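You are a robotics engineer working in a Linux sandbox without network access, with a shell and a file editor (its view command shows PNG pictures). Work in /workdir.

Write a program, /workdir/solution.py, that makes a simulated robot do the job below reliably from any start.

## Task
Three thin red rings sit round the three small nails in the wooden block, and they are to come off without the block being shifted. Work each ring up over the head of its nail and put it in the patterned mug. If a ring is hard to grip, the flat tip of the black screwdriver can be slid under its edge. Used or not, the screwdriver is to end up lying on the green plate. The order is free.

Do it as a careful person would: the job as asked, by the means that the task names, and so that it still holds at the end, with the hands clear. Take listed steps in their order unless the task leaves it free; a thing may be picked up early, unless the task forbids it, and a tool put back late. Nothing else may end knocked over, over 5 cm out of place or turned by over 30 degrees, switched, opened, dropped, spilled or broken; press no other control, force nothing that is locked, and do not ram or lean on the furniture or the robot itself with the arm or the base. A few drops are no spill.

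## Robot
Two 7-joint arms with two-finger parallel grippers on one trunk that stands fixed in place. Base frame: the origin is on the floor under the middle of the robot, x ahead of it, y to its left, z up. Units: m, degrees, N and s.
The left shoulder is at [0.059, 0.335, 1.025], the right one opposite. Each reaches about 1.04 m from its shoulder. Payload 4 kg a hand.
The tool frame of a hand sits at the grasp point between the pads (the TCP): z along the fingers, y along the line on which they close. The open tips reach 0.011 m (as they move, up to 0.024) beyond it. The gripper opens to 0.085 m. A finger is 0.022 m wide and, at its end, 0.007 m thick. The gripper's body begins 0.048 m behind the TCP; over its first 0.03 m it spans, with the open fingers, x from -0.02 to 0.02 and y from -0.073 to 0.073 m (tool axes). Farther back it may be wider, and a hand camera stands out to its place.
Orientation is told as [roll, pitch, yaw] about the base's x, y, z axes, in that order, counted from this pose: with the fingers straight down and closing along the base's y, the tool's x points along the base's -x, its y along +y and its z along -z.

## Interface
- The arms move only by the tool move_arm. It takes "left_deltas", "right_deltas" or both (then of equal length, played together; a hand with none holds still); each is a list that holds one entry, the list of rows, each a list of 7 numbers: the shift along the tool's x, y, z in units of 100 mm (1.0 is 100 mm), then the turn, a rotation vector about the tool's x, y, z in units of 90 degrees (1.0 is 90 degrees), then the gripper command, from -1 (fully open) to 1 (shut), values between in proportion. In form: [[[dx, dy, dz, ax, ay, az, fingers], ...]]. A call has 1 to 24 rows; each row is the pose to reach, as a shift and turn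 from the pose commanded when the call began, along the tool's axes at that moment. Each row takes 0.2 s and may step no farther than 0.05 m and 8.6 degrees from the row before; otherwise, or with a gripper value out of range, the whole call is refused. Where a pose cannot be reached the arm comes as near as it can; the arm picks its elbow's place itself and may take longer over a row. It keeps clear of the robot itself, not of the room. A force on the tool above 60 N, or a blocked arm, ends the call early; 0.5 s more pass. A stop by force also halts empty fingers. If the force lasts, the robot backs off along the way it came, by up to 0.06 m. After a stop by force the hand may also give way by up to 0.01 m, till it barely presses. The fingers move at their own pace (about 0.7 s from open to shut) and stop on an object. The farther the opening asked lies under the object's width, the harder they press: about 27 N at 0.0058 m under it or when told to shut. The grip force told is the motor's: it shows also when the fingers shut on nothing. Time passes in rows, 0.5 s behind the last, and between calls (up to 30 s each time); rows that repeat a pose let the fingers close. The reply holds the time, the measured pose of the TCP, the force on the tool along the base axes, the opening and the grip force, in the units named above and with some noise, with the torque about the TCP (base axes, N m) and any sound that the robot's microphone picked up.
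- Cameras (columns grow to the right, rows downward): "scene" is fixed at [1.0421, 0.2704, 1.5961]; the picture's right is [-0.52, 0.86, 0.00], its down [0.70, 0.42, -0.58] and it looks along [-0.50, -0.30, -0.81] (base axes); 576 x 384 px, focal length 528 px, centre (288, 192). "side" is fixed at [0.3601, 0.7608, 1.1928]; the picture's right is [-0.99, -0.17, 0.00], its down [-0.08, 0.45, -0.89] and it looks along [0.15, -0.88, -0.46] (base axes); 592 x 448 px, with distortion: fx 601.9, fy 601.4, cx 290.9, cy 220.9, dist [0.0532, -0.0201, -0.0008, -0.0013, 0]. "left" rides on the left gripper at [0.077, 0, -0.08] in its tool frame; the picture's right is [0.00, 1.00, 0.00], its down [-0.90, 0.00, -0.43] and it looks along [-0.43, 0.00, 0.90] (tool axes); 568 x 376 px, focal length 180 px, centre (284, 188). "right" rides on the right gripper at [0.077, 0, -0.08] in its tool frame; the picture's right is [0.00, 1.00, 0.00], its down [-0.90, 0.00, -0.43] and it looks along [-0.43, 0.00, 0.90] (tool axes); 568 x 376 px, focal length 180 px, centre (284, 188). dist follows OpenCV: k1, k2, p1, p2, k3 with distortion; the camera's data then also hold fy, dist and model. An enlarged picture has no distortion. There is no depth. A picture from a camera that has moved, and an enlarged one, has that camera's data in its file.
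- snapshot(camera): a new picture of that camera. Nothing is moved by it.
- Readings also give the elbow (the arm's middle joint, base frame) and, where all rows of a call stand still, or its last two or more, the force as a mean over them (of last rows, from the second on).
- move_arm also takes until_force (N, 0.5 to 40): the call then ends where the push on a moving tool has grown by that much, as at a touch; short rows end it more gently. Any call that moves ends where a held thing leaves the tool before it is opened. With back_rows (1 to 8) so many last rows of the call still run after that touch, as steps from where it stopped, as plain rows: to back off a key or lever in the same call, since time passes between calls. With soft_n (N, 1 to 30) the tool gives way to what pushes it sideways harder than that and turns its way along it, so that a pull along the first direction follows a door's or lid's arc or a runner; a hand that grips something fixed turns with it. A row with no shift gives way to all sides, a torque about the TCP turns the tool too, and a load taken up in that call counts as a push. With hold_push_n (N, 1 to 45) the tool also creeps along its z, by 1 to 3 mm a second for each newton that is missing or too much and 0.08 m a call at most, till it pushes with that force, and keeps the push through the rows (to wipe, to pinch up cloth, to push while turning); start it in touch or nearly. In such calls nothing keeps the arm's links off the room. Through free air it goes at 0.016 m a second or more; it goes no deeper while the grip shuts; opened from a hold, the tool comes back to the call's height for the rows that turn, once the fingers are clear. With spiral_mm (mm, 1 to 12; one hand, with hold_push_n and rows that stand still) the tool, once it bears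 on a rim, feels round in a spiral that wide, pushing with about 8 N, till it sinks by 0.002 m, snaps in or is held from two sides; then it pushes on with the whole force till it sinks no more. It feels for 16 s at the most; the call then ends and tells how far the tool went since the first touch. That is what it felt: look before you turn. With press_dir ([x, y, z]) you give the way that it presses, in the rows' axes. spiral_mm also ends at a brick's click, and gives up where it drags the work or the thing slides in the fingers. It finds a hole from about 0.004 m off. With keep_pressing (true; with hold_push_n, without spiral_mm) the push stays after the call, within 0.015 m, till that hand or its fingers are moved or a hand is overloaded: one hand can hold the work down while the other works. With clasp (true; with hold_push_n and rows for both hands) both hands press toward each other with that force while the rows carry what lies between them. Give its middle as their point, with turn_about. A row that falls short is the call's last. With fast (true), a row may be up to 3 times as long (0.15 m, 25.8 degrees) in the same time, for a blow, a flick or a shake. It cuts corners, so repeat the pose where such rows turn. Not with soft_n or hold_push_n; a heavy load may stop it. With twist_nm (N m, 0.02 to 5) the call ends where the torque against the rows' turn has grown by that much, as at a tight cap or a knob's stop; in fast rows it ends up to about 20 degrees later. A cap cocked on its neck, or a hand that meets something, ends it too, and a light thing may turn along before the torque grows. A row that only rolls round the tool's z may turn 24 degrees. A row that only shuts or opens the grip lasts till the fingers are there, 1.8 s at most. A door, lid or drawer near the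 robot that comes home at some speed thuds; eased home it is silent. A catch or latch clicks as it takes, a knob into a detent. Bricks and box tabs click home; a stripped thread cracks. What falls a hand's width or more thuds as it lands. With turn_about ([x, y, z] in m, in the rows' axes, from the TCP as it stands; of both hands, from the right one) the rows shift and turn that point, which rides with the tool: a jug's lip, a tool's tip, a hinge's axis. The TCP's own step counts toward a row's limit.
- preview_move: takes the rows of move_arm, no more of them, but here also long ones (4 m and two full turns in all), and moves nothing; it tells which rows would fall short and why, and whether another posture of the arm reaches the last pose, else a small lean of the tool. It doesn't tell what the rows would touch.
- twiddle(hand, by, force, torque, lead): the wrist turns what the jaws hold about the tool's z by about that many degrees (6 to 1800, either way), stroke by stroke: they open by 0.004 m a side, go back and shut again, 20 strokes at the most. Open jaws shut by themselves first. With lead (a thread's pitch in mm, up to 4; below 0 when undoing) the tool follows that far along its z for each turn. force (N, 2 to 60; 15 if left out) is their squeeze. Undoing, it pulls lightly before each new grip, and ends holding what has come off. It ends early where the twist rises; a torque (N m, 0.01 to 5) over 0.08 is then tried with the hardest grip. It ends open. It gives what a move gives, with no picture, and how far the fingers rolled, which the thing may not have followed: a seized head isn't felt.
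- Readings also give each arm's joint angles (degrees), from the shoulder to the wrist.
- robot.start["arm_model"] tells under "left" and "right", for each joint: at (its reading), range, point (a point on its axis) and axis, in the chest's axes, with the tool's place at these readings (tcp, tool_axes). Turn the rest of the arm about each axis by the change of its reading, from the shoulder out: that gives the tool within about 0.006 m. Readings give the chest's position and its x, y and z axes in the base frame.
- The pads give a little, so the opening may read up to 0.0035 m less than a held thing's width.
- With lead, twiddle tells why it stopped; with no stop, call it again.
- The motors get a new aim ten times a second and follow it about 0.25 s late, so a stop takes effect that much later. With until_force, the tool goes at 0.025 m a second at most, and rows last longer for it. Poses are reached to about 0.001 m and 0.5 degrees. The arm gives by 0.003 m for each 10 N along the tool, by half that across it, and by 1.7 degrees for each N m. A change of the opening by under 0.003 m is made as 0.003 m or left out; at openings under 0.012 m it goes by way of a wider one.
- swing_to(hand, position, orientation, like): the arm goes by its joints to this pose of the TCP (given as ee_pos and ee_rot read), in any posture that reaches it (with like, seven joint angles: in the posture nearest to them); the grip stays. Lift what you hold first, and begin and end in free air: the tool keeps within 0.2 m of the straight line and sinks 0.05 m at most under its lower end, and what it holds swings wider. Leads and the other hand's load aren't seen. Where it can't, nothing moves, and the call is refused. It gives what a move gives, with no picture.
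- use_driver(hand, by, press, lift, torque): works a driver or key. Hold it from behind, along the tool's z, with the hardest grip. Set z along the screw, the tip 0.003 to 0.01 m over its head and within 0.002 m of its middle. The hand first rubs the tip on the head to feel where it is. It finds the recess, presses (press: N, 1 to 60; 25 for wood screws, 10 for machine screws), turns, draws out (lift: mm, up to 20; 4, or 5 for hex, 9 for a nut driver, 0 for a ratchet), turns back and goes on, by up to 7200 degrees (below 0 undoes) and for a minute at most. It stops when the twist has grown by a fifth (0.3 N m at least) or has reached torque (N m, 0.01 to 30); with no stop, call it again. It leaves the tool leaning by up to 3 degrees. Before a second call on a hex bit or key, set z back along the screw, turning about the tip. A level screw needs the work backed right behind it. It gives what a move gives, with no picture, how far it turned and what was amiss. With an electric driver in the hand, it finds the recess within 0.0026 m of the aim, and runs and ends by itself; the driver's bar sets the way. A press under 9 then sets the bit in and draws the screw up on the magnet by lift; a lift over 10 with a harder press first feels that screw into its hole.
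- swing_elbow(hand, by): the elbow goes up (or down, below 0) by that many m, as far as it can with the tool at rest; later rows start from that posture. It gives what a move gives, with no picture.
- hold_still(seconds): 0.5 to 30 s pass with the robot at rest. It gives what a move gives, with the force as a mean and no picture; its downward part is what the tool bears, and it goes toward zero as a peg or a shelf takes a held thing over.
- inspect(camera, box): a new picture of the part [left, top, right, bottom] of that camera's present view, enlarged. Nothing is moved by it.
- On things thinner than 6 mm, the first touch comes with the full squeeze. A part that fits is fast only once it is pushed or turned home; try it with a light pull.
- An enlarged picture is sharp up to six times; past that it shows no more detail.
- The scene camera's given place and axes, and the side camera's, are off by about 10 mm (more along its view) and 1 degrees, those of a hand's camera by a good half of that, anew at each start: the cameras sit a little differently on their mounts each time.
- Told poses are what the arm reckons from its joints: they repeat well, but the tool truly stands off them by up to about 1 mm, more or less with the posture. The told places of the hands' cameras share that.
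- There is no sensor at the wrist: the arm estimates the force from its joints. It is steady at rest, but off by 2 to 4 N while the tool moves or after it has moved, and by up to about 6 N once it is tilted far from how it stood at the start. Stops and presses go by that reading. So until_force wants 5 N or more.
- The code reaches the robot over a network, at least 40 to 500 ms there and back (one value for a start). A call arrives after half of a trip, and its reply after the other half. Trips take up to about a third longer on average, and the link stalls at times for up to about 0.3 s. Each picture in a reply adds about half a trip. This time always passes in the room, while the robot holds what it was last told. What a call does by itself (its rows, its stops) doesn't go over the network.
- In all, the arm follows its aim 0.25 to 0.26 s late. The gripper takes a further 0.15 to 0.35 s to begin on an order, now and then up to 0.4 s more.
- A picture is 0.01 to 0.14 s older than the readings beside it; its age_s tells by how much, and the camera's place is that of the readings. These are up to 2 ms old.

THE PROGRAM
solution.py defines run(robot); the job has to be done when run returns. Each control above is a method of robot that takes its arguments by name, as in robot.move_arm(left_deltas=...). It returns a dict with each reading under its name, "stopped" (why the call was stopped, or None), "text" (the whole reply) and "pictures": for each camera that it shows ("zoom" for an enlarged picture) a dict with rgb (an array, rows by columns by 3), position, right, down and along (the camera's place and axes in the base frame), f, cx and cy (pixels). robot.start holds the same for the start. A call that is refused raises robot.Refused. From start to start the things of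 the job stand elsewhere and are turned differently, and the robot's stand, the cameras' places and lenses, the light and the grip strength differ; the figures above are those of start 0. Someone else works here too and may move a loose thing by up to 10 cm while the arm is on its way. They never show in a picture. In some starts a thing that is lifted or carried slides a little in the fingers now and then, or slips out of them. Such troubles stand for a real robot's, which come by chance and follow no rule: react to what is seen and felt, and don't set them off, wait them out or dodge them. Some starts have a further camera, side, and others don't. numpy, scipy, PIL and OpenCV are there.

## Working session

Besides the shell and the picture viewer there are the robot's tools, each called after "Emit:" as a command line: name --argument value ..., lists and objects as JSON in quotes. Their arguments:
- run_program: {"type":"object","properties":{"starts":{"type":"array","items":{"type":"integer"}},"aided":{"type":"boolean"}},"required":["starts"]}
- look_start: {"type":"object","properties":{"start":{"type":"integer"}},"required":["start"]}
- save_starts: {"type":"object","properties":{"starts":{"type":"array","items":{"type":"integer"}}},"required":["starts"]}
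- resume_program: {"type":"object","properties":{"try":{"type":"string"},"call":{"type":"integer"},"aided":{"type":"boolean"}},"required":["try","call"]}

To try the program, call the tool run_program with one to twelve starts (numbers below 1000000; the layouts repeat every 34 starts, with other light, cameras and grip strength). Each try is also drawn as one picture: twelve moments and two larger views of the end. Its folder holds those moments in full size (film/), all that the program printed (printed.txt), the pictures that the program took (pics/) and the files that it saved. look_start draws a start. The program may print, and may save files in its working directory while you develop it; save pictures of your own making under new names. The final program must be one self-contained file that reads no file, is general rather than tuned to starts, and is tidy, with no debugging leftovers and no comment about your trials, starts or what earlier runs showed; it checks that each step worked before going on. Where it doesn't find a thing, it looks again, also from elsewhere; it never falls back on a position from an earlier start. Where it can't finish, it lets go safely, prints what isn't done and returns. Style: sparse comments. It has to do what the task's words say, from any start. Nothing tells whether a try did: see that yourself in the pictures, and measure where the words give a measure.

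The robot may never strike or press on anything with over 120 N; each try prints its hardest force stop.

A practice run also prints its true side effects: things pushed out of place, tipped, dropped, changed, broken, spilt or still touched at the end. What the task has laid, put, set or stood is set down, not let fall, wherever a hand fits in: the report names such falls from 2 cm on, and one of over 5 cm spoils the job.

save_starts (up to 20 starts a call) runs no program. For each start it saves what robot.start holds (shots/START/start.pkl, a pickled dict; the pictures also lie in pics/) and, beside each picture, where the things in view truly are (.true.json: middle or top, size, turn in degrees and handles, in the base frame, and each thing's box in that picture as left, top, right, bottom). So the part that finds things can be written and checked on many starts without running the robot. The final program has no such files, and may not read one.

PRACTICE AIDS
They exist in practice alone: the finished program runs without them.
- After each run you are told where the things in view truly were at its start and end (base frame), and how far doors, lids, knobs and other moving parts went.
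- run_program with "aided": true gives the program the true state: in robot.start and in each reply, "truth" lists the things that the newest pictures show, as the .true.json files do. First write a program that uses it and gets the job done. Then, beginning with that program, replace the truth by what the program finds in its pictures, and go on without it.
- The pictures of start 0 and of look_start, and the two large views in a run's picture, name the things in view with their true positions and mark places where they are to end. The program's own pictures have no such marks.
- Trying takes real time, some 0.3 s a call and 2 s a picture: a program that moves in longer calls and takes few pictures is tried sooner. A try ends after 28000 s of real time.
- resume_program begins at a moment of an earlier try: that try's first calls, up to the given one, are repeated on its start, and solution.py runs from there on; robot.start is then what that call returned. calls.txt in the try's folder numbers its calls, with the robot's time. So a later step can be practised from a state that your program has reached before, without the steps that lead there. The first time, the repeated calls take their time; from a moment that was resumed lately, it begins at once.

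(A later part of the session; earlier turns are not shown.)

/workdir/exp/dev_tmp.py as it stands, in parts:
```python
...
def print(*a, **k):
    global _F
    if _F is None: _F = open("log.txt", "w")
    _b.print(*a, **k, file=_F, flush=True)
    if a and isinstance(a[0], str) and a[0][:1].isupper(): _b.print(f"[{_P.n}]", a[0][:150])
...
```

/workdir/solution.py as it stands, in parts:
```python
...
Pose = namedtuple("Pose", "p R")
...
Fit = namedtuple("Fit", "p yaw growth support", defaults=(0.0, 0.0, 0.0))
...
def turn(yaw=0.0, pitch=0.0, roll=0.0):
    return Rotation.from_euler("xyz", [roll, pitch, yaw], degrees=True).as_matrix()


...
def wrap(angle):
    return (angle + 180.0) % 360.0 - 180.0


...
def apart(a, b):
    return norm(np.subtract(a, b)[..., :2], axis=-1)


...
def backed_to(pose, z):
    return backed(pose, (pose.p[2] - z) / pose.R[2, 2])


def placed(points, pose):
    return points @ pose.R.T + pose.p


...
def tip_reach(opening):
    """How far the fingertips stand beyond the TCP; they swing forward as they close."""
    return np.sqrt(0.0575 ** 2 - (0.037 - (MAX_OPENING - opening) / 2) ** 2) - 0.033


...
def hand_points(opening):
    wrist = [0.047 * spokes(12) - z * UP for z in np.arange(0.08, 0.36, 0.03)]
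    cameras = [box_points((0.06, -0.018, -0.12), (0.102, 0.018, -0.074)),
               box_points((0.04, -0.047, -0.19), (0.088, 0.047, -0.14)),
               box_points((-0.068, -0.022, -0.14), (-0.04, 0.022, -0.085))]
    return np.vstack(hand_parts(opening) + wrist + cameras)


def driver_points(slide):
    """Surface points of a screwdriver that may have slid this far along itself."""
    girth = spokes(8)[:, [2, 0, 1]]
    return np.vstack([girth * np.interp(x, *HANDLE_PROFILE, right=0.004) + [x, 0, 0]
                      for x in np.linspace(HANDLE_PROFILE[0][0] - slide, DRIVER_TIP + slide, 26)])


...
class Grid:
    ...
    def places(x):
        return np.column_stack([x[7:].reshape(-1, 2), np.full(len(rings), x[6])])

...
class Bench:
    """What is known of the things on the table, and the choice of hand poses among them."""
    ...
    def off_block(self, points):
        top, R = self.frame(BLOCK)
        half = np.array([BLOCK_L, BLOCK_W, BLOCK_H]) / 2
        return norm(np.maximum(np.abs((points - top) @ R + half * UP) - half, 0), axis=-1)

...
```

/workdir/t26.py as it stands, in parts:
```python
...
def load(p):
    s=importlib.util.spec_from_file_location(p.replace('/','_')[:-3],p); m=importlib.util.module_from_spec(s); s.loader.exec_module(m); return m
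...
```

```bash
cd /workdir; cat src/b_vision.py; cat src/z_dev.py; cat build.sh ed.py lg.sh lg2.sh
```

```text
class View:
    """A picture with its camera; `fix` (shift, rotation vector) corrects the told camera pose."""

    def __init__(self, picture, fix=None, hand=()):
        self.picture = picture
        self.f = picture["f"]
        self.centre = np.array([picture["cx"], picture["cy"]]) - 0.5
        self.eye, self.axes = camera_pose(picture, np.zeros(6) if fix is None else fix)
        rgb = np.asarray(picture["rgb"], np.float32)
        r, g, b = cv2.split(np.log(cv2.GaussianBlur(rgb, (0, 0), 0.7) + 8))
        self.light = (r + g + b) / 3
        self.red = np.minimum(r - 2 * g + b, r - g - 0.2)
        self.green = g - r
        self.grey = b - r
        self.black = 4.5 * self.grey - 5 * self.green - self.light
        self.hidden = np.zeros(r.shape, np.uint8)
        for part in hand:
            corners = np.clip(self.project(part), -2e4, 2e4).astype(np.int32)
            cv2.fillConvexPoly(self.hidden, cv2.convexHull(corners), 1)

    def project(self, points):
        local = (points - self.eye) @ self.axes
        return self.centre + self.f * local[..., :2] / np.maximum(local[..., 2:], 1e-3)

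    def ray(self, pixel):
        return np.append((pixel - self.centre) / self.f, 1.0)

    def onto(self, pixel, z):
        return hit_level(self.eye, self.axes @ self.ray(pixel), z)

    def grain(self, point):
        """The size of a pixel at this point."""
        return max((point - self.eye) @ self.axes[:, 2], 0.02) / self.f

    def sample(self, field, points, blur=0.0):
        """A field's values at a 2-D array of points; NaN where they are not in sight."""
        sigma = min(blur / self.grain(points.reshape(-1, 3).mean(axis=0)), 4.0)
        if sigma > 0.4:
            field = cv2.GaussianBlur(field, (0, 0), sigma)
        field = np.where(self.hidden, np.nan, field).astype(np.float32)
        return cv2.remap(field, self.project(points).astype(np.float32), None, cv2.INTER_LINEAR,
                         borderMode=cv2.BORDER_CONSTANT, borderValue=np.nan)

    def red_blobs(self):
        """Centre and width, in pixels, of each red patch."""
        mask = ((self.red > 0.08) & (self.hidden == 0)).astype(np.uint8)
        mask = cv2.morphologyEx(mask, cv2.MORPH_CLOSE, np.ones((3, 3), np.uint8))
        blobs = []
        for contour in cv2.findContours(mask, cv2.RETR_EXTERNAL, cv2.CHAIN_APPROX_NONE)[0]:
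            centre, radius = cv2.minEnclosingCircle(contour)
            if len(contour) >= 8:
                blobs.append((np.array(centre), 2 * radius + 1))
        return blobs


def camera_pose(picture, fix):
    axes = np.column_stack([picture["right"], picture["down"], picture["along"]])
    eye = np.asarray(picture["position"]) + axes @ fix[:3]
    return eye, axes @ Rotation.from_rotvec(fix[3:]).as_matrix()


def hit_level(eye, direction, z):
    return eye + direction * (z - eye[2]) / min(direction[2], -1e-3)


def circle(radius, n=32, thickness=0.0):
    return Outline(radius * spokes(n), spokes(n), thickness)


def block_outline():
    normals = np.repeat(spokes(4).round(), [6, 14, 6, 14], axis=0)
    along = np.concatenate([np.linspace(-0.9, 0.9, n) for n in (6, 14, 6, 14)])
    points = normals + np.cross(UP, normals) * along[:, None]
    return Outline(points * [BLOCK_L / 2, BLOCK_W / 2, 0], normals, BLOCK_H)


class Grid:
    """A level patch of a view, on which the contrast between pairs of offsets is scored."""

    def __init__(self, view, field, centre, half, margin, step):
        self.step, self.pad = step, int(np.ceil(margin / step)) + 1
        n = int(np.ceil(half / step))
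        ticks = np.arange(-n - self.pad, n + self.pad + 1) * step
        x, y = np.meshgrid(ticks, ticks, indexing="ij")
        points = centre + np.stack([x, y, 0 * x], axis=-1)
        self.values = view.sample(field, points, blur=step / 2)
        self.points = points[self.pad:-self.pad, self.pad:-self.pad]

    def at(self, offset):
        i, j = np.rint(offset[:2] / self.step).astype(int) + self.pad
        return self.values[i:i + len(self.points), j:j + len(self.points)]

    def contrast(self, high, low, full, either_way=False):
        """Mean of high minus low, with `full` contrast counting 1 and unseen pairs 0."""
        total = 0.0
        for a, b in zip(high, low):
            d = np.clip((self.at(a) - self.at(b)) / full, -1, 1)
            total = total + np.where(d == d, np.abs(d) if either_way else d, 0)
        return total / len(high)

    def edge(self, outline, gap, full, yaw=0.0):
        inner, outer = ((outline.points + d * outline.normals) @ turn(yaw).T for d in (-gap, gap))
        return self.contrast(inner, outer, full)

    def best(self, score):
        index = np.unravel_index(np.argmax(score), score.shape)
        return self.points[index], score[index]


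def fit_outline(view, field, outline, p, reach, least, yaw=0.0):
    """Snap an outline to the edge where the field falls off outward by at least `least`."""
    p = np.array(p, float)
    step = max(reach / 12, view.grain(p) / 2)
    growth = 0.0
    for shrink in (1.0, 1.0, 0.6):
        n = max(int(reach * shrink / step), 3) + 3
        arms, normals = outline.points @ turn(yaw).T, outline.normals @ turn(yaw).T
        # The far half of a slab's silhouette is its top edge, the near half its foot.
        lift = np.outer(np.sign(np.sum(normals * (p + arms - view.eye), axis=1)) * outline.thickness / 2, UP)
        steps = np.arange(-n, n + 1) * step
        rays = (p + arms + lift)[:, None] + normals[:, None] * (growth + steps)[:, None]
        values = view.sample(field, rays, blur=step / 2)
        fall = np.nan_to_num(values[:, :-4] - values[:, 4:])
        peak = np.clip(fall.argmax(axis=1), 1, fall.shape[1] - 2)
        before, top, after = (fall[np.arange(len(fall)), peak + k] for k in (-1, 0, 1))
        between = np.clip((after - before) / np.maximum(4 * top - 2 * (before + after), 1e-6), -1, 1)
        offsets = growth + steps[peak + 2] + between * step
        seen = (top > least) & (before != 0) & (after != 0)
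        if seen.sum() < 8:
            return Fit(p, yaw, growth, 0.0)
        lever = np.cross(arms, normals)[:, 2]
        design = np.column_stack([normals[:, :2], lever / 0.05, np.ones(len(arms))])
        tolerance = max(reach / 6, view.grain(p))
        weights = seen.astype(float)
        for scale in (4, 2, 1, 1, 0.5, 0.5):
            lhs = design.T * weights
            change = np.linalg.solve(lhs @ design + np.diag([0.01, 0.01, 0.01, 1]), lhs @ offsets)
            misfit = offsets - design @ change
            weights = seen / (1 + (misfit / (scale * tolerance)) ** 2) ** 2
        p[:2] += change[:2]
        yaw += np.degrees(change[2] / 0.05)
        growth = change[3]
    return Fit(p, yaw, growth, np.mean(seen & (np.abs(misfit) < tolerance)))


def edge_directions(view, *patch):
    """A grid of complex numbers: twice the angle of the local slope, with a size near 1 at a sharp edge."""
    power, square = 0.04 ** 2, 0j
    for field in (view.light, 2 * view.green, 2 * view.grey):
        grid = Grid(view, field, *patch)
        dx, dy = np.gradient(grid.values)
        slope = np.nan_to_num(dx + 1j * dy)
        power, square = power + np.abs(slope) ** 2, square + slope ** 2
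    grid.values = (gaussian_filter(square, 0.8) / gaussian_filter(power, 0.8)).astype(np.complex64)
    return grid


def edge_along(edges, points, yaw):
    """How well edges at these offsets run in the direction `yaw`; negative where they run across it."""
    return -(sum(map(edges.at, points)) * np.complex64(np.exp(-2j * np.radians(yaw)))).real / len(points)


def line(x, y, yaw):
    return np.column_stack(np.broadcast_arrays(x, y, 0.0)) @ turn(yaw).T


def find_ring_row(view):
    """Three evenly spaced rings in a level line; their known spacing gives the distance."""
    best, row = 0.08, None
    for trio in combinations(sorted(view.red_blobs(), key=lambda b: -b[1])[:20], 3):
        rays = np.array([view.onto(pixel, view.eye[2] - 1) - view.eye for pixel, _ in trio])
        order = np.argsort(norm(rays - rays.mean(axis=0), axis=1))[[1, 0, 2]]
        rays, widths = rays[order], np.array([width for _, width in trio])[order]
        length = max(norm(rays[2] - rays[0]), 1e-6)
        points = view.eye + rays * 2 * NAIL_PITCH / length
        sizes = widths * [view.grain(p) for p in points] / (2 * RING_R)
        error = norm(rays[1] - (rays[0] + rays[2]) / 2) / length
        if error < best and 0.6 < sizes.min() and sizes.max() < 1.6:
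            best, row = error, points
    return row


def find_ring(view, near, search):
    step = max(0.0006, search / 40)
    grid = Grid(view, view.red, near, search, RING_R + 0.004, step)
    score = grid.edge(circle(RING_R, 24), 0.0025, 0.5) - 0.1 * apart(grid.points, near) / search
    fit = fit_outline(view, view.red, circle(RING_R, 40, RING_H), grid.best(score)[0], 0.003, 0.08)
    return fit._replace(yaw=None) if fit.support > 0.45 and abs(fit.growth) < 0.003 else None


def find_cocked_ring(view, near, search):
    """From above, a ring that hangs or leans on the nail at `near` is a red streak; the yaw points off the nail."""
    grid = Grid(view, view.red, near + UP * (NAIL_H - 0.007), search + RING_R, 0, 0.0005)
    points = grid.points[grid.at(np.zeros(2)) > 0.08]
    if len(points) < 200:
        return None
    axes = np.linalg.eigh(np.cov(points.T))[1]
    low, high = np.percentile(points @ axes, [0.5, 99.5], axis=0)
    _, width, length = (high - low) / (2 * RING_R)
    if not 0.8 < length < 1.35:
        return None
    p = at_height(axes @ (low + high) / 2, near[2] + RING_H / 2)
    return Fit(p, heading(axes[:, 1] * (axes[:, 1] @ (p - near))) if width < 0.85 * length else None)


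def find_nail_head(view, near, search):
    grid = Grid(view, view.grey, near, search, HEAD_R + 0.002, 0.0004)
    p, score = grid.best(grid.edge(circle(HEAD_R, 24), 0.0012, 0.4))
    fit = fit_outline(view, view.grey, circle(HEAD_R, 24, 0.001), p, 0.0015, 0.08)
    return fit.p if score > 0.35 and fit.support > 0.5 and abs(fit.growth) < 0.001 else None


def block_scores(view, near, search, step):
    grid = Grid(view, -view.grey, near, search, 0.16, step)
    return grid, np.max([grid.edge(block_outline(), 0.012, 0.4, yaw) for yaw in range(0, 180, 6)], axis=0)


def find_block(view, near, search):
    grid = Grid(view, -view.grey, near, search, 0.16, 0.004)
    p, _, yaw = max((grid.best(grid.edge(block_outline(), 0.012, 0.4, yaw)) + (yaw,)
                     for yaw in range(0, 180, 4)), key=lambda found: found[1])
    fit = fit_outline(view, -view.grey, block_outline(), p - UP * BLOCK_H / 2, 0.018, 0.12, yaw)
    good = fit.support > 0.5 and abs(fit.growth) < 0.004
    return fit._replace(p=at_height(fit.p, near[2])) if good else None


def plate_scores(view, near, search, step):
    grid = Grid(view, view.green, near, search, PLATE_R + 0.01, step)
    return grid, grid.edge(circle(PLATE_R), 0.008, 0.2)


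def find_plate(view, near, search):
    grid, score = plate_scores(view, near, search, 0.004)
    fit = fit_outline(view, view.green, circle(PLATE_R, 60), grid.best(score)[0], 0.012, 0.05)
    return fit if fit.support > 0.2 and abs(fit.growth) < 0.007 else None


def mug_scores(view, near, search, step):
    grid = Grid(view, view.light, near, search, MUG_R + 0.008, step)
    rim = spokes(24) * (MUG_R + MUG_BORE) / 2
    score = 0.6 * grid.contrast(rim, spokes(24) * 0.025, 0.3)
    score += 0.2 * grid.contrast(rim, spokes(24) * 0.012, 0.6)
    score += 0.2 * grid.contrast(rim, spokes(24) * (MUG_R + 0.005), 0.15)
    return grid, score


def rim_scores(view, near, search, step):
    edges = edge_directions(view, near, search, MUG_R, step)
    return edges, sum(edges.at(radius * spoke) * np.complex64(complex(spoke[0], -spoke[1]) ** 2)
                      for spoke in spokes(48) for radius in (MUG_BORE, MUG_R)).real / 96


def find_mug(view, near, search, least=0.3):
    grid, hollow = mug_scores(view, near, search, 0.0015)
    p, _ = grid.best(hollow + rim_scores(view, near, search, 0.0015)[1])
    grid, rim = rim_scores(view, p, 0.004, 0.0005)
    p, support = grid.best(rim)
    return Fit(p, support=support) if support > least else None


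def find_mug_handle(view, mouth):
    """The heading of a pale bar with sharp sides that stands off the mug's wall, if it is plain to see."""
    patch = mouth - 0.012 * UP, 0, 0.07, 0.001
    edges, pale = edge_directions(view, *patch), Grid(view, view.light + 3 * view.grey, *patch)
    along, scores = np.linspace(0.042, 0.056, 6), {}
    for yaw in range(0, 360, 3):
        sharp = [edge_along(edges, line(along, y, yaw), yaw) for y in (-0.006, 0.006)]
        body = [pale.contrast(line(along, 0, yaw), line(along, y, yaw), 0.3) for y in (-0.014, 0.014)]
        scores[yaw] = np.min(sharp) + np.min(body)
    yaw = max(scores, key=scores.get)
    return yaw if scores[yaw] > 0.9 else None


def driver_matches(view, near, search, step, yaws):
    """For each yaw, the score of a black handle with sharp sides and butt, and a thin shaft in line."""
    patch = near, search, DRIVER_TIP, step
    edges, black = edge_directions(view, *patch), Grid(view, view.black, *patch)
    on_handle, on_shaft = np.linspace(-0.036, 0.05, 9), np.linspace(0.068, 0.158, 8)
    for yaw in yaws:
        row, straight = partial(line, yaw=yaw), partial(edge_along, edges, yaw=yaw)
        # Seen at a slant, a round thing covers more of the level plane.
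        slant = np.abs((near - view.eye) @ turn(yaw)) / (view.eye - near)[2]
        sides = np.hypot(1, slant[1]) * np.array([-1, 1])
        handle = [straight(row(on_handle, side * np.interp(on_handle, *HANDLE_PROFILE))) for side in sides]
        shaft = [straight(row(on_shaft, side * 0.0028)) for side in sides]
        butt = -straight(row(HANDLE_PROFILE[0][0] - 0.009 * slant[0], [-0.006, 0, 0.006]))
        body = [black.contrast(row(on_handle[:7:2], side * 0.009), row(on_handle[:7:2], side * 0.022), 0.5)
                for side in sides]
        neck = [black.contrast(row([0.04, 0.052], 0), row([0.072, 0.085], side * 0.011), 0.5) for side in sides]
        border = black.contrast(row(on_shaft[1::2], -0.008), row(on_shaft[1::2], 0.008), 0.8, True)
        yield edges, (0.25 * np.minimum(*handle) + 0.3 * np.minimum(*shaft) + 0.14 * butt
                      + 0.06 * sum(body) + 0.19 * np.minimum(*neck) - 0.12 * border)


def driver_scores(view, near, search, step):
    grids, scores = zip(*driver_matches(view, near, search, step, range(0, 360, 6)))
    return grids[0], np.max(scores, axis=0)


def find_driver(view, near, search):
    p, yaw = near, 0.0
    for reach, step, turns in ((search, 0.002, np.arange(-180, 180, 3)), (0.015, 0.001, np.arange(-4, 4.5, 0.5))):
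        found = [grid.best(score) for grid, score in driver_matches(view, p, reach, step, yaw + turns)]
        index = np.argmax([score for _, score in found])
        (p, score), yaw = found[index], yaw + turns[index]
    from_above = apart(view.eye, p) < 0.9 * (view.eye - p)[2]
    return Fit(p, yaw, 0.0, score) if score > 0.58 and from_above else None


def driver_slide(view, grip, yaw):
    """How far a gripped screwdriver lies, along itself, from where it is taken to be."""
    grid, score = next(driver_matches(view, grip, 0.1, 0.002, [yaw]))
    aside = np.abs((grid.points - grip) @ turn(yaw)[:, 1]) > 0.006
    return apart(grid.best(score - aside)[0], grip)


BLOCK = Kind("block", BLOCK_H, 0.15, block_scores, find_block)
PLATE = Kind("plate", PLATE_H, PLATE_R, plate_scores, find_plate)
MUG = Kind("mug", MUG_H, MUG_R, mug_scores, find_mug)
DRIVER = Kind("screwdriver", HANDLE_R, DRIVER_TIP, driver_scores, find_driver)


def likely_places(kind, views, near, search=0.48, count=3):
    """Where several views agree on a thing, best first."""
    step, total = 0.004, 0.0
    for view in views:
        grid, score = kind.scores(view, near, search, step)
        score = np.maximum(score, 0).astype(np.float32) ** 2
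        total = total + cv2.dilate(score, np.ones((7, 7), np.uint8))
    total = cv2.GaussianBlur(total, (0, 0), 2) / (1 + (apart(grid.points, near) / 0.35) ** 2)
    places = []
    for _ in range(count):
        places.append(grid.best(total)[0])
        total[apart(grid.points, places[-1]) < 0.07] = 0
    return places


def solve_mount(sightings, rings):
    """The correction to a hand camera's pose, and the rings' places, from (view, pixel, ring) triples."""
    def places(x):
        return np.column_stack([x[7:].reshape(-1, 2), np.full(len(rings), x[6])])

    def residuals(x):
        points = places(x)
        misses = [x[:6] / 0.012, [(apart(points[0], points[2]) - 2 * NAIL_PITCH) / 0.001]]
        for view, pixel, index in sightings:
            eye, axes = camera_pose(view.picture, x[:6])
            local = (points[index] - eye) @ axes
            misses.append((local - view.ray(pixel) * local[2])[:2] / 0.0004)
        return np.concatenate(misses)

    result = least_squares(residuals, np.r_[np.zeros(6), rings[0, 2], rings[:, :2].ravel()], x_scale=0.01)
    return result.x[:6], places(result.x), 0.0004 * np.abs(result.fun[7:]).max()


# ---- development hook (not part of the final program) ----
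import pickle as _pickle, time as _time, sys as _sys
_LOG = []
_TRUTH_FOR = ()
import builtins as _b
_F = None
def print(*a, **k):
    global _F
    if _F is None: _F = open("log.txt", "w")
    _b.print(*a, **k, file=_F, flush=True)
    if a and isinstance(a[0], str) and a[0][:1].isupper(): _b.print(f"[{_P.n}]", a[0][:150])
class _Proxy:
    def __init__(s, robot):
        s._r = robot; s.n = 0; s.truth = None; s.last = {t['name']: t for t in robot.start.get('truth') or []}
    def __getattr__(s, k):
        v = getattr(s._r, k)
        if k in ("start", "Refused"): return v
        def call(**kw):
            r = v(**kw); s.n += 1
            if r.get("truth"):
                s.truth = r["truth"]
                for t in s.truth:
                    if t["name"] in ("mug", "plate", "flat screwdriver", "blocking with nails", "kettle"):
                        o = s.last.get(t["name"], t)
                        if apart(o["centre"], t["centre"]) > 0.004 and (t["name"] != "flat screwdriver" or abs(t["centre"][2] - o["centre"][2]) < 0.002 and t["centre"][2] < 0.69):
                            print(f"MOVED t={r.get('time')} {t['name']} {o['centre']} {o['yaw']} -> {t['centre']} {t['yaw']}")
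                        s.last[t["name"]] = t
            if k == "move_arm":
                n = "left" if "left_deltas" in kw else "right"
                print(f"  [{s.n}] t={r['time']} {n[0]} rows={len(kw[n+'_deltas'][0])} g={kw.get('until_force')} p={r[n+'_ee_pos']} r={r[n+'_ee_rot']} F={r[n+'_wrist_force']} w={r[n+'_grip_width']} f={r[n+'_finger_force']} j7={r[n+'_joint angles'][6]} E={r[n+'_elbow']} J={r[n+'_joint angles'][:6]}"
                      + (f" STOP {r['stopped'].replace('the force on the tool changed by as much as was asked', 'touch').split(';')[0]}" if r["stopped"] else "") + (" TEXT " + " ".join(l for l in r["text"].splitlines() if "sound" in l.lower() or "heard" in l.lower()) if "sound" in r["text"].lower() or "heard" in r["text"].lower() else ""))
            elif k == "swing_elbow":
                n = kw["hand"]; print(f"  [{s.n}] t={r['time']} swing_elbow {kw['by']:.3f} p={r[n+'_ee_pos']} r={r[n+'_ee_rot']} j7={r[n+'_joint angles'][6]} E={r[n+'_elbow']} J={r[n+'_joint angles'][:6]} {r['stopped']} {r['text'].splitlines()[0][:150]}")
            elif k == "preview_move":
                if "every row is in" not in r["text"]: print(f"  [{s.n}] preview {r['text'][:500]!r}")
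            return r
        return call
def _wrap(name):
    f = globals()[name]
    def g(view, near, search, **kw):
        t = _time.process_time(); out = f(view, near, search, **kw)
        tr = ""
        key = {"find_ring": "hose washer", "find_cocked_ring": "hose washer", "find_mug": "mug", "find_plate": "plate", "find_driver": "flat screwdriver", "find_block": "blocking with nails"}.get(name)
        true = None
        if _P.truth and key and out is not None:
            c = [np.array(t_["centre"]) + {"mug": -0.016, "flat screwdriver": -0.06}.get(key, 0) * turn(t_.get("yaw") or 0)[:, 0] for t_ in _P.truth if t_["name"] == key]
            if c:
                true = min(c, key=lambda p: apart(p, out.p)); tr = f" ERR {np.round((out.p - true)[:2] * 1000, 1)}"
        o = None if out is None else np.round(out, 4) if name == "find_nail_head" else f"{np.round(out.p, 4)} yaw={out.yaw or 0:.1f} gr={out.growth*1000:.1f} sup={out.support:.2f}"
        if _sys._getframe(1).f_code.co_name != "calibrate" or out is None: print(f"  [{_P.n}] {name} s={search} -> {o}{tr} ({_time.process_time()-t:.1f}s)")
        _LOG.append(dict(n=_P.n, name=name, picture=view.picture, eye=view.eye, axes=view.axes, hidden=view.hidden, near=near, search=search, truth=_P.truth, out=None if out is None else tuple(out)))
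        if _P.truth and name in _TRUTH_FOR:
            for t_ in _P.truth:
                if t_["name"] == key:
                    p = np.array(t_["centre"]) + {"mug": -0.016, "flat screwdriver": -0.06}.get(key, 0) * turn(t_.get("yaw") or 0)[:, 0]
                    if np.abs(p - near)[:2].max() < search: return Fit(at_height(p, near[2]), t_.get("yaw") or 0, 0, 1)
            return None
        return out
    globals()[name] = g
    return g
for _n in ("find_ring", "find_cocked_ring", "find_nail_head", "find_mug", "find_plate", "find_driver", "find_block"): _wrap(_n)
BLOCK, PLATE, MUG, DRIVER = (k._replace(find=globals()[k.find.__name__]) for k in (BLOCK, PLATE, MUG, DRIVER))
_ds = driver_slide
def driver_slide(view, grip, yaw):
    out = _ds(view, grip, yaw); print(f"  [{_P.n}] driver_slide {out:.4f}")
    _pickle.dump([dict(n=_P.n, name="grip", picture=view.picture, eye=view.eye, axes=view.axes, hidden=view.hidden, near=grip, yaw=yaw, search=0, truth=_P.truth, out=None)], open("grip.pkl", "wb"))
    return out
_solve = solve_mount
def solve_mount(s, r):
    out = _solve(s, r); print("  mount", len(s), np.round(out[0][:3] * 1000, 1), np.round(np.degrees(out[0][3:]), 2), "rings", np.round(out[1], 4).tolist(), "miss", round(out[2] * 1000, 2)); return out
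def _trace(cls, names):
    for n in names:
        def mk(n, f):
            def g(self, *a, **k):
                t = _time.process_time()
                if cls is Job: print(f"{n} {[getattr(x, 'name', '') for x in a]}")
                out = f(self, *a, **k)
                if cls is Bench: print(f"  {n}: {np.round(out[-1].p, 4)} stance {np.round(stance_of(out[-1].R))} ({_time.process_time()-t:.1f}s)")
                return out
            return g
        setattr(cls, n, mk(n, getattr(cls, n)))
_trace(Job, ["calibrate", "locate", "pick_driver", "lay_driver", "pick_ring", "drop_ring", "search_rings", "recover", "set_down"])
_trace(Bench, ["rest_plan", "vantage", "ring_plan", "mug_plan", "driver_plan", "plate_plan"])
_run = run
def run(robot):
    global _P
    for _c in ("left", "right"):
        if _c not in robot.start["pictures"]: robot.start["pictures"][_c] = robot.snapshot(camera=_c)["pictures"][_c]
    _P = _Proxy(robot); _P.truth = robot.start.get("truth")
    try:
        _run(_P)
    finally:
        _pickle.dump(_LOG, open("finds.pkl", "wb"))

#!/bin/bash
cd /workdir
cat src/a_head.py src/b_vision.py src/c_arm.py src/d_bench.py src/e_job.py > solution.py
[ "$1" = dev ] && cat src/z_dev.py >> solution.py
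python -c "import solution" && wc -l solution.py
def sub(path, *pairs):
    s=open(path).read()
    for a,b in pairs:
        assert s.count(a)==1,(path,a,s.count(a))
        s=s.replace(a,b)
    open(path,'w').write(s)
def between(path,a,b,new):
    s=open(path).read(); i=s.index(a); j=s.index(b,i) if b else len(s)
    open(path,'w').write(s[:i]+new+s[j:])
A,B,C,D,J,Z=['src/'+n+'.py' for n in 'a_head b_vision c_arm d_bench e_job z_dev'.split()]
#!/bin/bash
# lg.sh run from to : compact log between call numbers
awk -v a=$2 -v b=$3 '{ if (match($0,/^  \[[0-9]+\]/)) n=substr($0,4,RLENGTH-4)+0; if (n>=a && n<=b) print }' /workdir/runs/$1/log.txt | sed 's/ rows=[0-9]*//; s/g=None //; s/XXXX//; s/ yaw=-\?0.0//; s/ ([0-9.]*s)$//; s/stopped in row//; s/([a-z]* hand)//' | awk '!(/preview/ && p){print} {p=/preview/}' | cut -c1-${4:-140}
#!/bin/bash
./lg.sh $1 $2 $3 330 | grep -v "find_\|recover" | sed 's/ F=\[[^]]*\]//; s/ f=[0-9.]*//; s/ t=[0-9.]*//; s/ w=[0-9.]*//; s/ E=\[[^]]*\]//; s/hand would fall short: row [0-9, ]*//; s/(1 is at the shoulder)//; s/\(\.[0-9][0-9][0-9]\)[0-9]/\1/g; s/, /,/g' | cut -c1-${4:-130} | uniq
```

```bash
cd /workdir; python -c "
from PIL import Image
import glob
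fs=['runs/043_start2084/pics/%s_zoom.png'%n for n in ('034','035','036','052','053','054','056','057','064')]
W=Image.new('RGB',(1500,1200))
for i,f in enumerate(fs):
    im=Image.open(f).convert('RGB'); im.thumbnail((500,400)); W.paste(im,((i%3)*500,(i//3)*400))
W.save('/tmp/m2084.png')
"; ls exp; ls runs | sed 's/_start.*//' | uniq -c | tail -20
```

```text
base.py
cock.txt
dev_faulty.py
dev_tmp.py
drop.txt
e1.py
e2.py
e3.py
e4.py
faults.txt
final_v1.py
final_v2.py
gripdata.py
mugs.pkl
new.py
     10 024
      1 025
      1 026
      1 027
      4 028
      3 029
      2 030
      3 031
     12 032
      2 033
      5 034
      4 035
      4 036
      4 037
      1 038
      4 039
      4 040
     11 041
     12 042
     11 043
```

View /tmp/m2084.png

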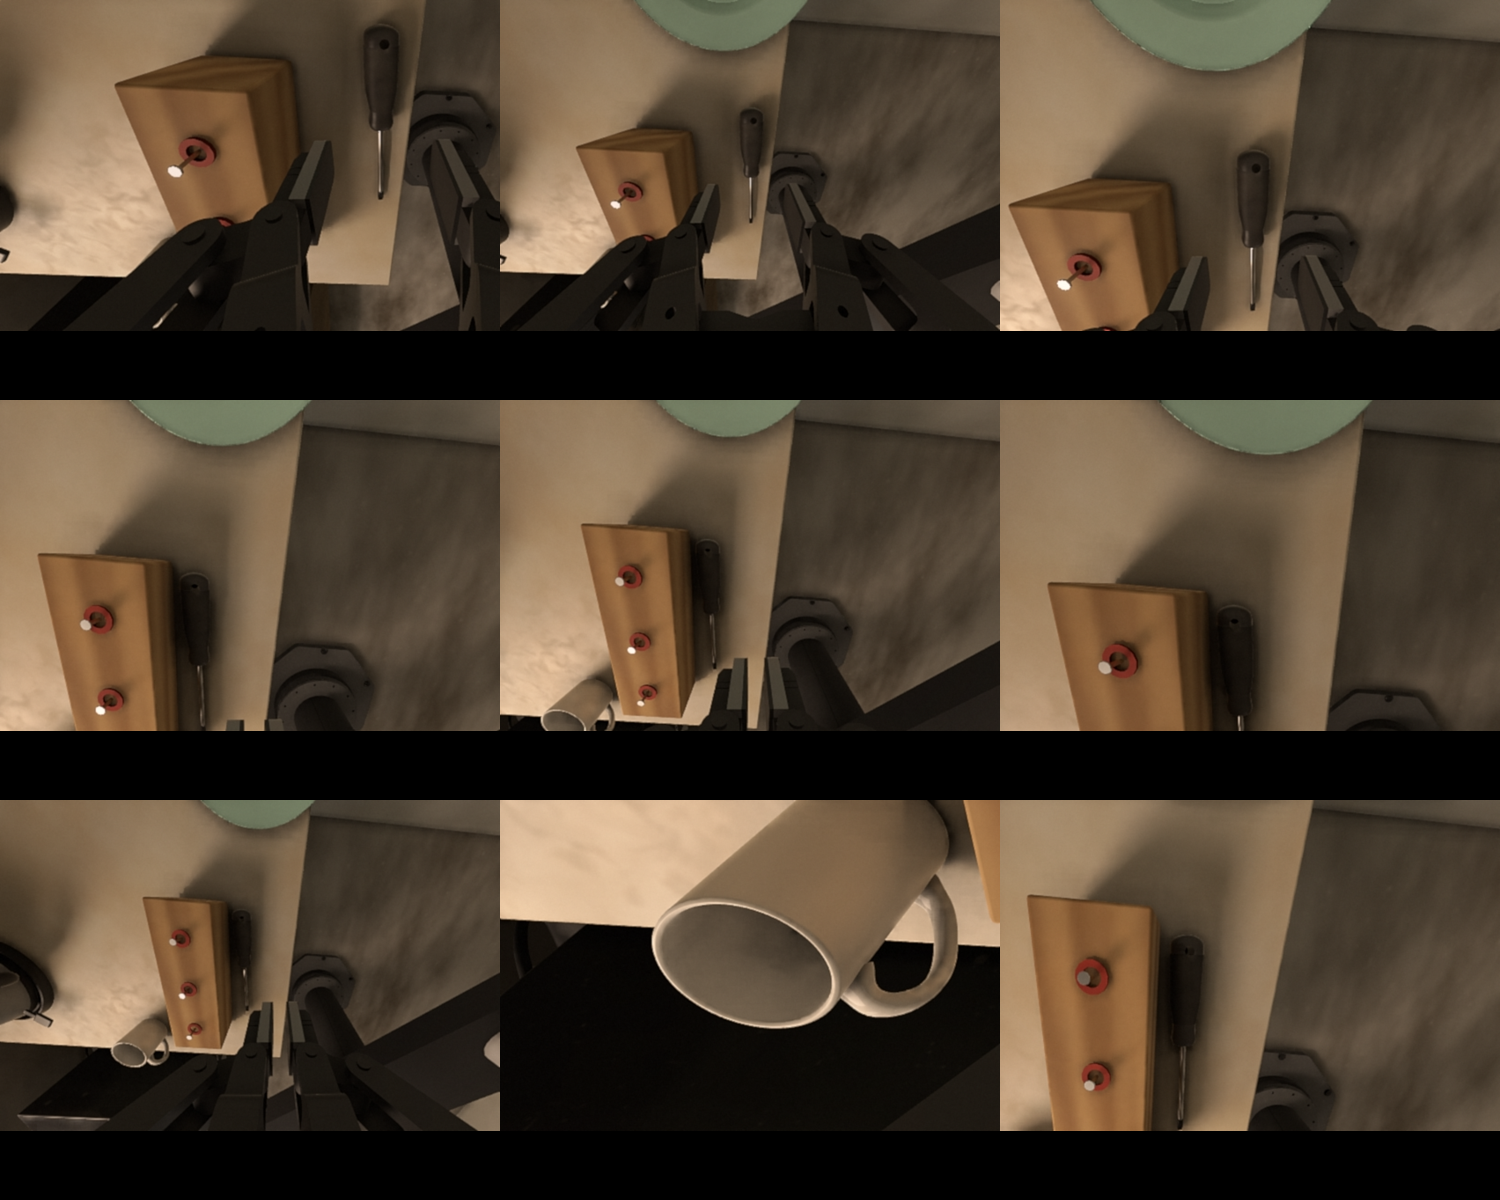

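```bash
cd /workdir; grep -h "MOVED.*screwdriver" runs/*/log.txt | wc -l; python - <<'E'
import glob,re,pickle,numpy as np,os,json
import solution as S
seen=set()
for f in sorted(glob.glob('runs/*/log.txt')):
    for l in open(f):
        m=re.match(r'MOVED t=(\S+) flat screwdriver \[(.*?)\] (\S+) -> \[(.*?)\] (\S+)',l)
        if not m: continue
        a=np.array(eval(m[2])); b=np.array(eval(m[4])); d=S.apart(a,b)
        if not 0.015<d<0.11: continue
        p=os.path.dirname(f)+'/finds.pkl'
        try: L=pickle.load(open(p,'rb'))
        except Exception as e: continue
        T={}
        for e in L:
            for t in e['truth'] or []: T.setdefault(t['name'],t)
        if 'blocking with nails' not in T: continue
        blk=T['blocking with nails']
        key=(f.split('start')[1].split('/')[0],)
        if key in seen: continue
        seen.add(key)
        B=S.Bench(); B.table=blk['centre'][2]-0.056
        B.places[S.BLOCK]=S.Fit(np.array(blk['centre']),blk['yaw'])
        yaw=float(m[5]); g=b-0.06*S.turn(yaw)[:,0]
        pts=S.placed(S.driver_points(0),S.Pose(g,S.turn(yaw)))
        print(f.split('/')[1],m[1],'moved %.3f'%d,'turn',round(S.wrap(yaw-float(m[3]))),'gap block %.3f'%B.off_block(pts).min(),'grip-face %.3f'%B.off_block(g),'rel yaw',round(S.wrap(2*(yaw-blk['yaw']))/2),
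          'plate %.3f'%(S.apart(pts,T['plate']['centre']).min()-0.115) if 'plate' in T else '', 'mug %.3f'%(S.apart(pts,T['mug']['centre']).min()-0.04) if 'mug' in T else '')
E
```

```text
31
017_start58 36.6 moved 0.093 turn 0 gap block 0.000 grip-face 0.080 rel yaw -90 plate 0.189 mug 0.170
020_start62 37.8 moved 0.058 turn 0 gap block 0.000 grip-face 0.003 rel yaw -90 plate 0.100 mug 0.216
020_start65 39.8 moved 0.089 turn 0 gap block 0.000 grip-face 0.000 rel yaw 78 plate 0.058 mug 0.144
022_start82 45.5 moved 0.050 turn -1 gap block 0.000 grip-face 0.024 rel yaw 69 plate 0.182 mug 0.168
022_start84 41.0 moved 0.087 turn 0 gap block 0.000 grip-face 0.000 rel yaw 84 plate 0.071 mug 0.210
023_start72 40.5 moved 0.074 turn 0 gap block 0.000 grip-face 0.070 rel yaw 78 plate 0.197 mug 0.469
023_start74 42.3 moved 0.059 turn -1 gap block 0.000 grip-face 0.106 rel yaw 74 plate 0.222 mug 0.179
029_start95 56.4 moved 0.095 turn 1 gap block 0.000 grip-face 0.015 rel yaw -88 plate 0.080 mug 0.308
035_start1126 314.3 moved 0.062 turn 0 gap block 0.000 grip-face 0.058 rel yaw 78 plate 0.181 mug 0.454
036_start1058 40.0 moved 0.088 turn 1 gap block 0.000 grip-face 0.002 rel yaw 79 plate 0.058 mug 0.407
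036_start1160 51.4 moved 0.078 turn 0 gap block 0.000 grip-face 0.000 rel yaw 78 plate 0.060 mug 0.400
```

```bash
cd /workdir; cat > exp/moves.py <<'E'
import glob,re,pickle,numpy as np,os,json,sys
sys.path.insert(0,'/workdir')
import solution as S
seen=set()
for f in sorted(glob.glob('runs/*/log.txt')):
    for l in open(f):
        m=re.match(r'MOVED t=(\S+) flat screwdriver \[(.*?)\] (\S+) -> \[(.*?)\] (\S+)',l)
        if not m: continue
        a=np.array(eval(m[2])); b=np.array(eval(m[4])); d=S.apart(a,b)
        if not 0.015<d<0.11: continue
        p=os.path.dirname(f)+'/finds.pkl'
        try: L=pickle.load(open(p,'rb'))
        except Exception as e: continue
        T={}
        for e in L:
            for t in e['truth'] or []: T.setdefault(t['name'],t)
        if 'blocking with nails' not in T: continue
        blk=T['blocking with nails']
        key=(f.split('start')[1].split('/')[0],)
        if key in seen: continue
        seen.add(key)
        B=S.Bench(); B.table=a[2]-0.016
        B.places[S.BLOCK]=S.Fit(np.array(blk['centre']),blk['yaw']+90)
        yaw=float(m[5]); g=b-0.06*S.turn(yaw)[:,0]
        pts=S.placed(S.driver_points(0),S.Pose(g,S.turn(yaw)))
        print(f.split('/')[1],m[1],'moved %.3f'%d,'gap block %.3f'%B.off_block(pts).min(),'grip-face %.3f'%B.off_block(g),'rel yaw',round(S.wrap(2*(yaw-blk['yaw']-90))/2),
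          'plate %.3f'%(S.apart(pts,T['plate']['centre']).min()-0.115) if 'plate' in T else '', 'mug %.3f'%(S.apart(pts,T['mug']['centre']).min()-0.04) if 'mug' in T else '')
print(blk); print(T['flat screwdriver'])
E
python exp/moves.py; ls shots | wc -l; python - <<'E'
import sys; sys.path.insert(0,'/workdir')
import numpy as np, solution as S
from itertools import product
# smallest axis-to-face distance for which some grip has 2 mm of room
def best(opening, radius, height, rolls, floor=0.0035):
    f=S.hand_points(opening); out=[]
    for roll in rolls:
        R=S.turn(0,0,roll)@S.DOWN; grip=np.array([0,0,height])
        pose=S.backed_to(S.Pose(grip,R), floor-(f@R[2]).min())
        depth=S.tip_reach(2*radius)-np.linalg.norm(pose.p-grip)
        P=S.placed(f,pose); P=P[P[:,2]<0.091]
        out.append((roll,round(depth*1000,1),round(min(-P[:,1].min(),P[:,1].max())*1000+2,1)))
    return out
print('handle 46',best(0.046,0.0158,0.0158,range(0,37,6)))
print('handle 40',best(0.040,0.0158,0.0158,range(0,37,6)))
print('shaft 18',best(0.018,0.003,0.0095,range(0,37,6),0.0015))
print('shaft 14',best(0.014,0.003,0.0095,range(0,37,6),0.0015))
E
```

```text
017_start58 36.6 moved 0.093 gap block 0.047 grip-face 0.062 rel yaw 0 plate 0.189 mug 0.170
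020_start62 37.8 moved 0.058 gap block 0.044 grip-face 0.060 rel yaw 0 plate 0.100 mug 0.216
020_start65 39.8 moved 0.089 gap block 0.029 grip-face 0.051 rel yaw -12 plate 0.058 mug 0.144
022_start82 45.5 moved 0.050 gap block 0.009 grip-face 0.037 rel yaw -21 plate 0.182 mug 0.168
022_start84 41.0 moved 0.087 gap block 0.009 grip-face 0.027 rel yaw -6 plate 0.071 mug 0.210
023_start72 40.5 moved 0.074 gap block 0.050 grip-face 0.070 rel yaw -12 plate 0.197 mug 0.469
023_start74 42.3 moved 0.059 gap block 0.038 grip-face 0.054 rel yaw -16 plate 0.222 mug 0.179
029_start95 56.4 moved 0.095 gap block 0.075 grip-face 0.091 rel yaw 2 plate 0.080 mug 0.308
035_start1126 314.3 moved 0.062 gap block 0.037 grip-face 0.058 rel yaw -12 plate 0.181 mug 0.454
036_start1058 40.0 moved 0.088 gap block 0.031 grip-face 0.053 rel yaw -11 plate 0.058 mug 0.407
036_start1160 51.4 moved 0.078 gap block 0.021 grip-face 0.043 rel yaw -12 plate 0.060 mug 0.400
{'name': 'blocking with nails', 'centre': [0.36, -0.35, 0.702], 'size': [0.089, 0.26, 0.089], 'yaw': 180.0, 'tilt': 0, 'foot_top_z': [0.658, 0.747]}
{'name': 'flat screwdriver', 'centre': [0.241, -0.368, 0.673], 'size': [0.214, 0.034, 0.031], 'yaw': -102.0, 'tilt': 0, 'foot_top_z': [0.658, 0.689], 'handles': [[0.253, -0.309, 0.673]]}
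74
handle 46 [(0, np.float64(14.1), np.float64(66.3)), (6, np.float64(11.0), np.float64(57.0)), (12, np.float64(8.0), np.float64(47.4)), (18, np.float64(5.0), np.float64(39.5)), (24, np.float64(1.9), np.float64(34.2)), (30, np.float64(-1.4), np.float64(30.5)), (36, np.float64(-5.9), np.float64(25.1))]
handle 40 [(0, np.float64(13.2), np.float64(65.4)), (6, np.float64(10.5), np.float64(55.7)), (12, np.float64(7.8), np.float64(46.2)), (18, np.float64(5.1), np.float64(37.2)), (24, np.float64(2.4), np.float64(32.0)), (30, np.float64(-0.5), np.float64(28.7)), (36, np.float64(-4.6), np.float64(23.9))]
shaft 18 [(0, np.float64(8.1), np.float64(62.3)), (6, np.float64(6.4), np.float64(50.6)), (12, np.float64(4.8), np.float64(39.5)), (18, np.float64(3.3), np.float64(30.8)), (24, np.float64(1.7), np.float64(22.0)), (30, np.float64(0.0), np.float64(19.9)), (36, np.float64(-2.8), np.float64(16.6))]
shaft 14 [(0, np.float64(8.0), np.float64(61.7)), (6, np.float64(6.5), np.float64(49.7)), (12, np.float64(5.2), np.float64(38.5)), (18, np.float64(3.8), np.float64(29.9)), (24, np.float64(2.5), np.float64(20.6)), (30, np.float64(1.1), np.float64(18.7)), (36, np.float64(-1.4), np.float64(15.8))]
```

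```bash
cd /workdir; ls -d runs/*start84 runs/*start82; for r in 022_start84 022_start82; do cat runs/$r/printed.txt | head; grep -n "MOVED\|driver_plan\|Setback" runs/$r/log.txt | head -20; done; grep -l MOVED.*screwdriver runs/*/log.txt
```

```text
runs/022_start82
runs/022_start84
runs/023_start82
runs/023_start84
[35] MOVED t=41.0 flat screwdriver [0.501, -0.054, 0.673] -51.0 -> [0.573, -0.103, 0.673] -51.0
28:  driver_plan: [ 0.4591 -0.0113  0.6928] stance [-52.  16.  13.] (0.7s)
32:  driver_plan: [ 0.4591 -0.0142  0.6928] stance [-52.  17.  13.] (0.6s)
34:MOVED t=41.0 flat screwdriver [0.501, -0.054, 0.673] -51.0 -> [0.573, -0.103, 0.673] -51.0
[35] MOVED t=45.5 flat screwdriver [0.483, -0.063, 0.673] -65.0 -> [0.456, -0.021, 0.673] -66.0
[38] MOVED t=50.7 flat screwdriver [0.456, -0.021, 0.673] -66.0 -> [0.464, -0.017, 0.674] -63.0
28:  driver_plan: [ 0.45   -0.0098  0.6945] stance [-64.  19.   9.] (0.8s)
32:  driver_plan: [ 0.4523 -0.0139  0.6934] stance [-66.  17.   7.] (0.5s)
34:MOVED t=45.5 flat screwdriver [0.483, -0.063, 0.673] -65.0 -> [0.456, -0.021, 0.673] -66.0
38:MOVED t=50.7 flat screwdriver [0.456, -0.021, 0.673] -66.0 -> [0.464, -0.017, 0.674] -63.0
runs/016_start52/log.txt
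runs/016_start53/log.txt
runs/017_start58/log.txt
runs/020_start62/log.txt
runs/020_start65/log.txt
runs/022_start82/log.txt
runs/022_start84/log.txt
runs/023_start72/log.txt
runs/023_start74/log.txt
runs/023_start82/log.txt
runs/023_start84/log.txt
runs/028_start92/log.txt
runs/029_start95/log.txt
runs/031_start97/log.txt
runs/031_start99/log.txt
runs/034_start1035/log.txt
runs/035_start1126/log.txt
runs/036_start1058/log.txt
runs/036_start1160/log.txt
runs/037_start1058/log.txt
```

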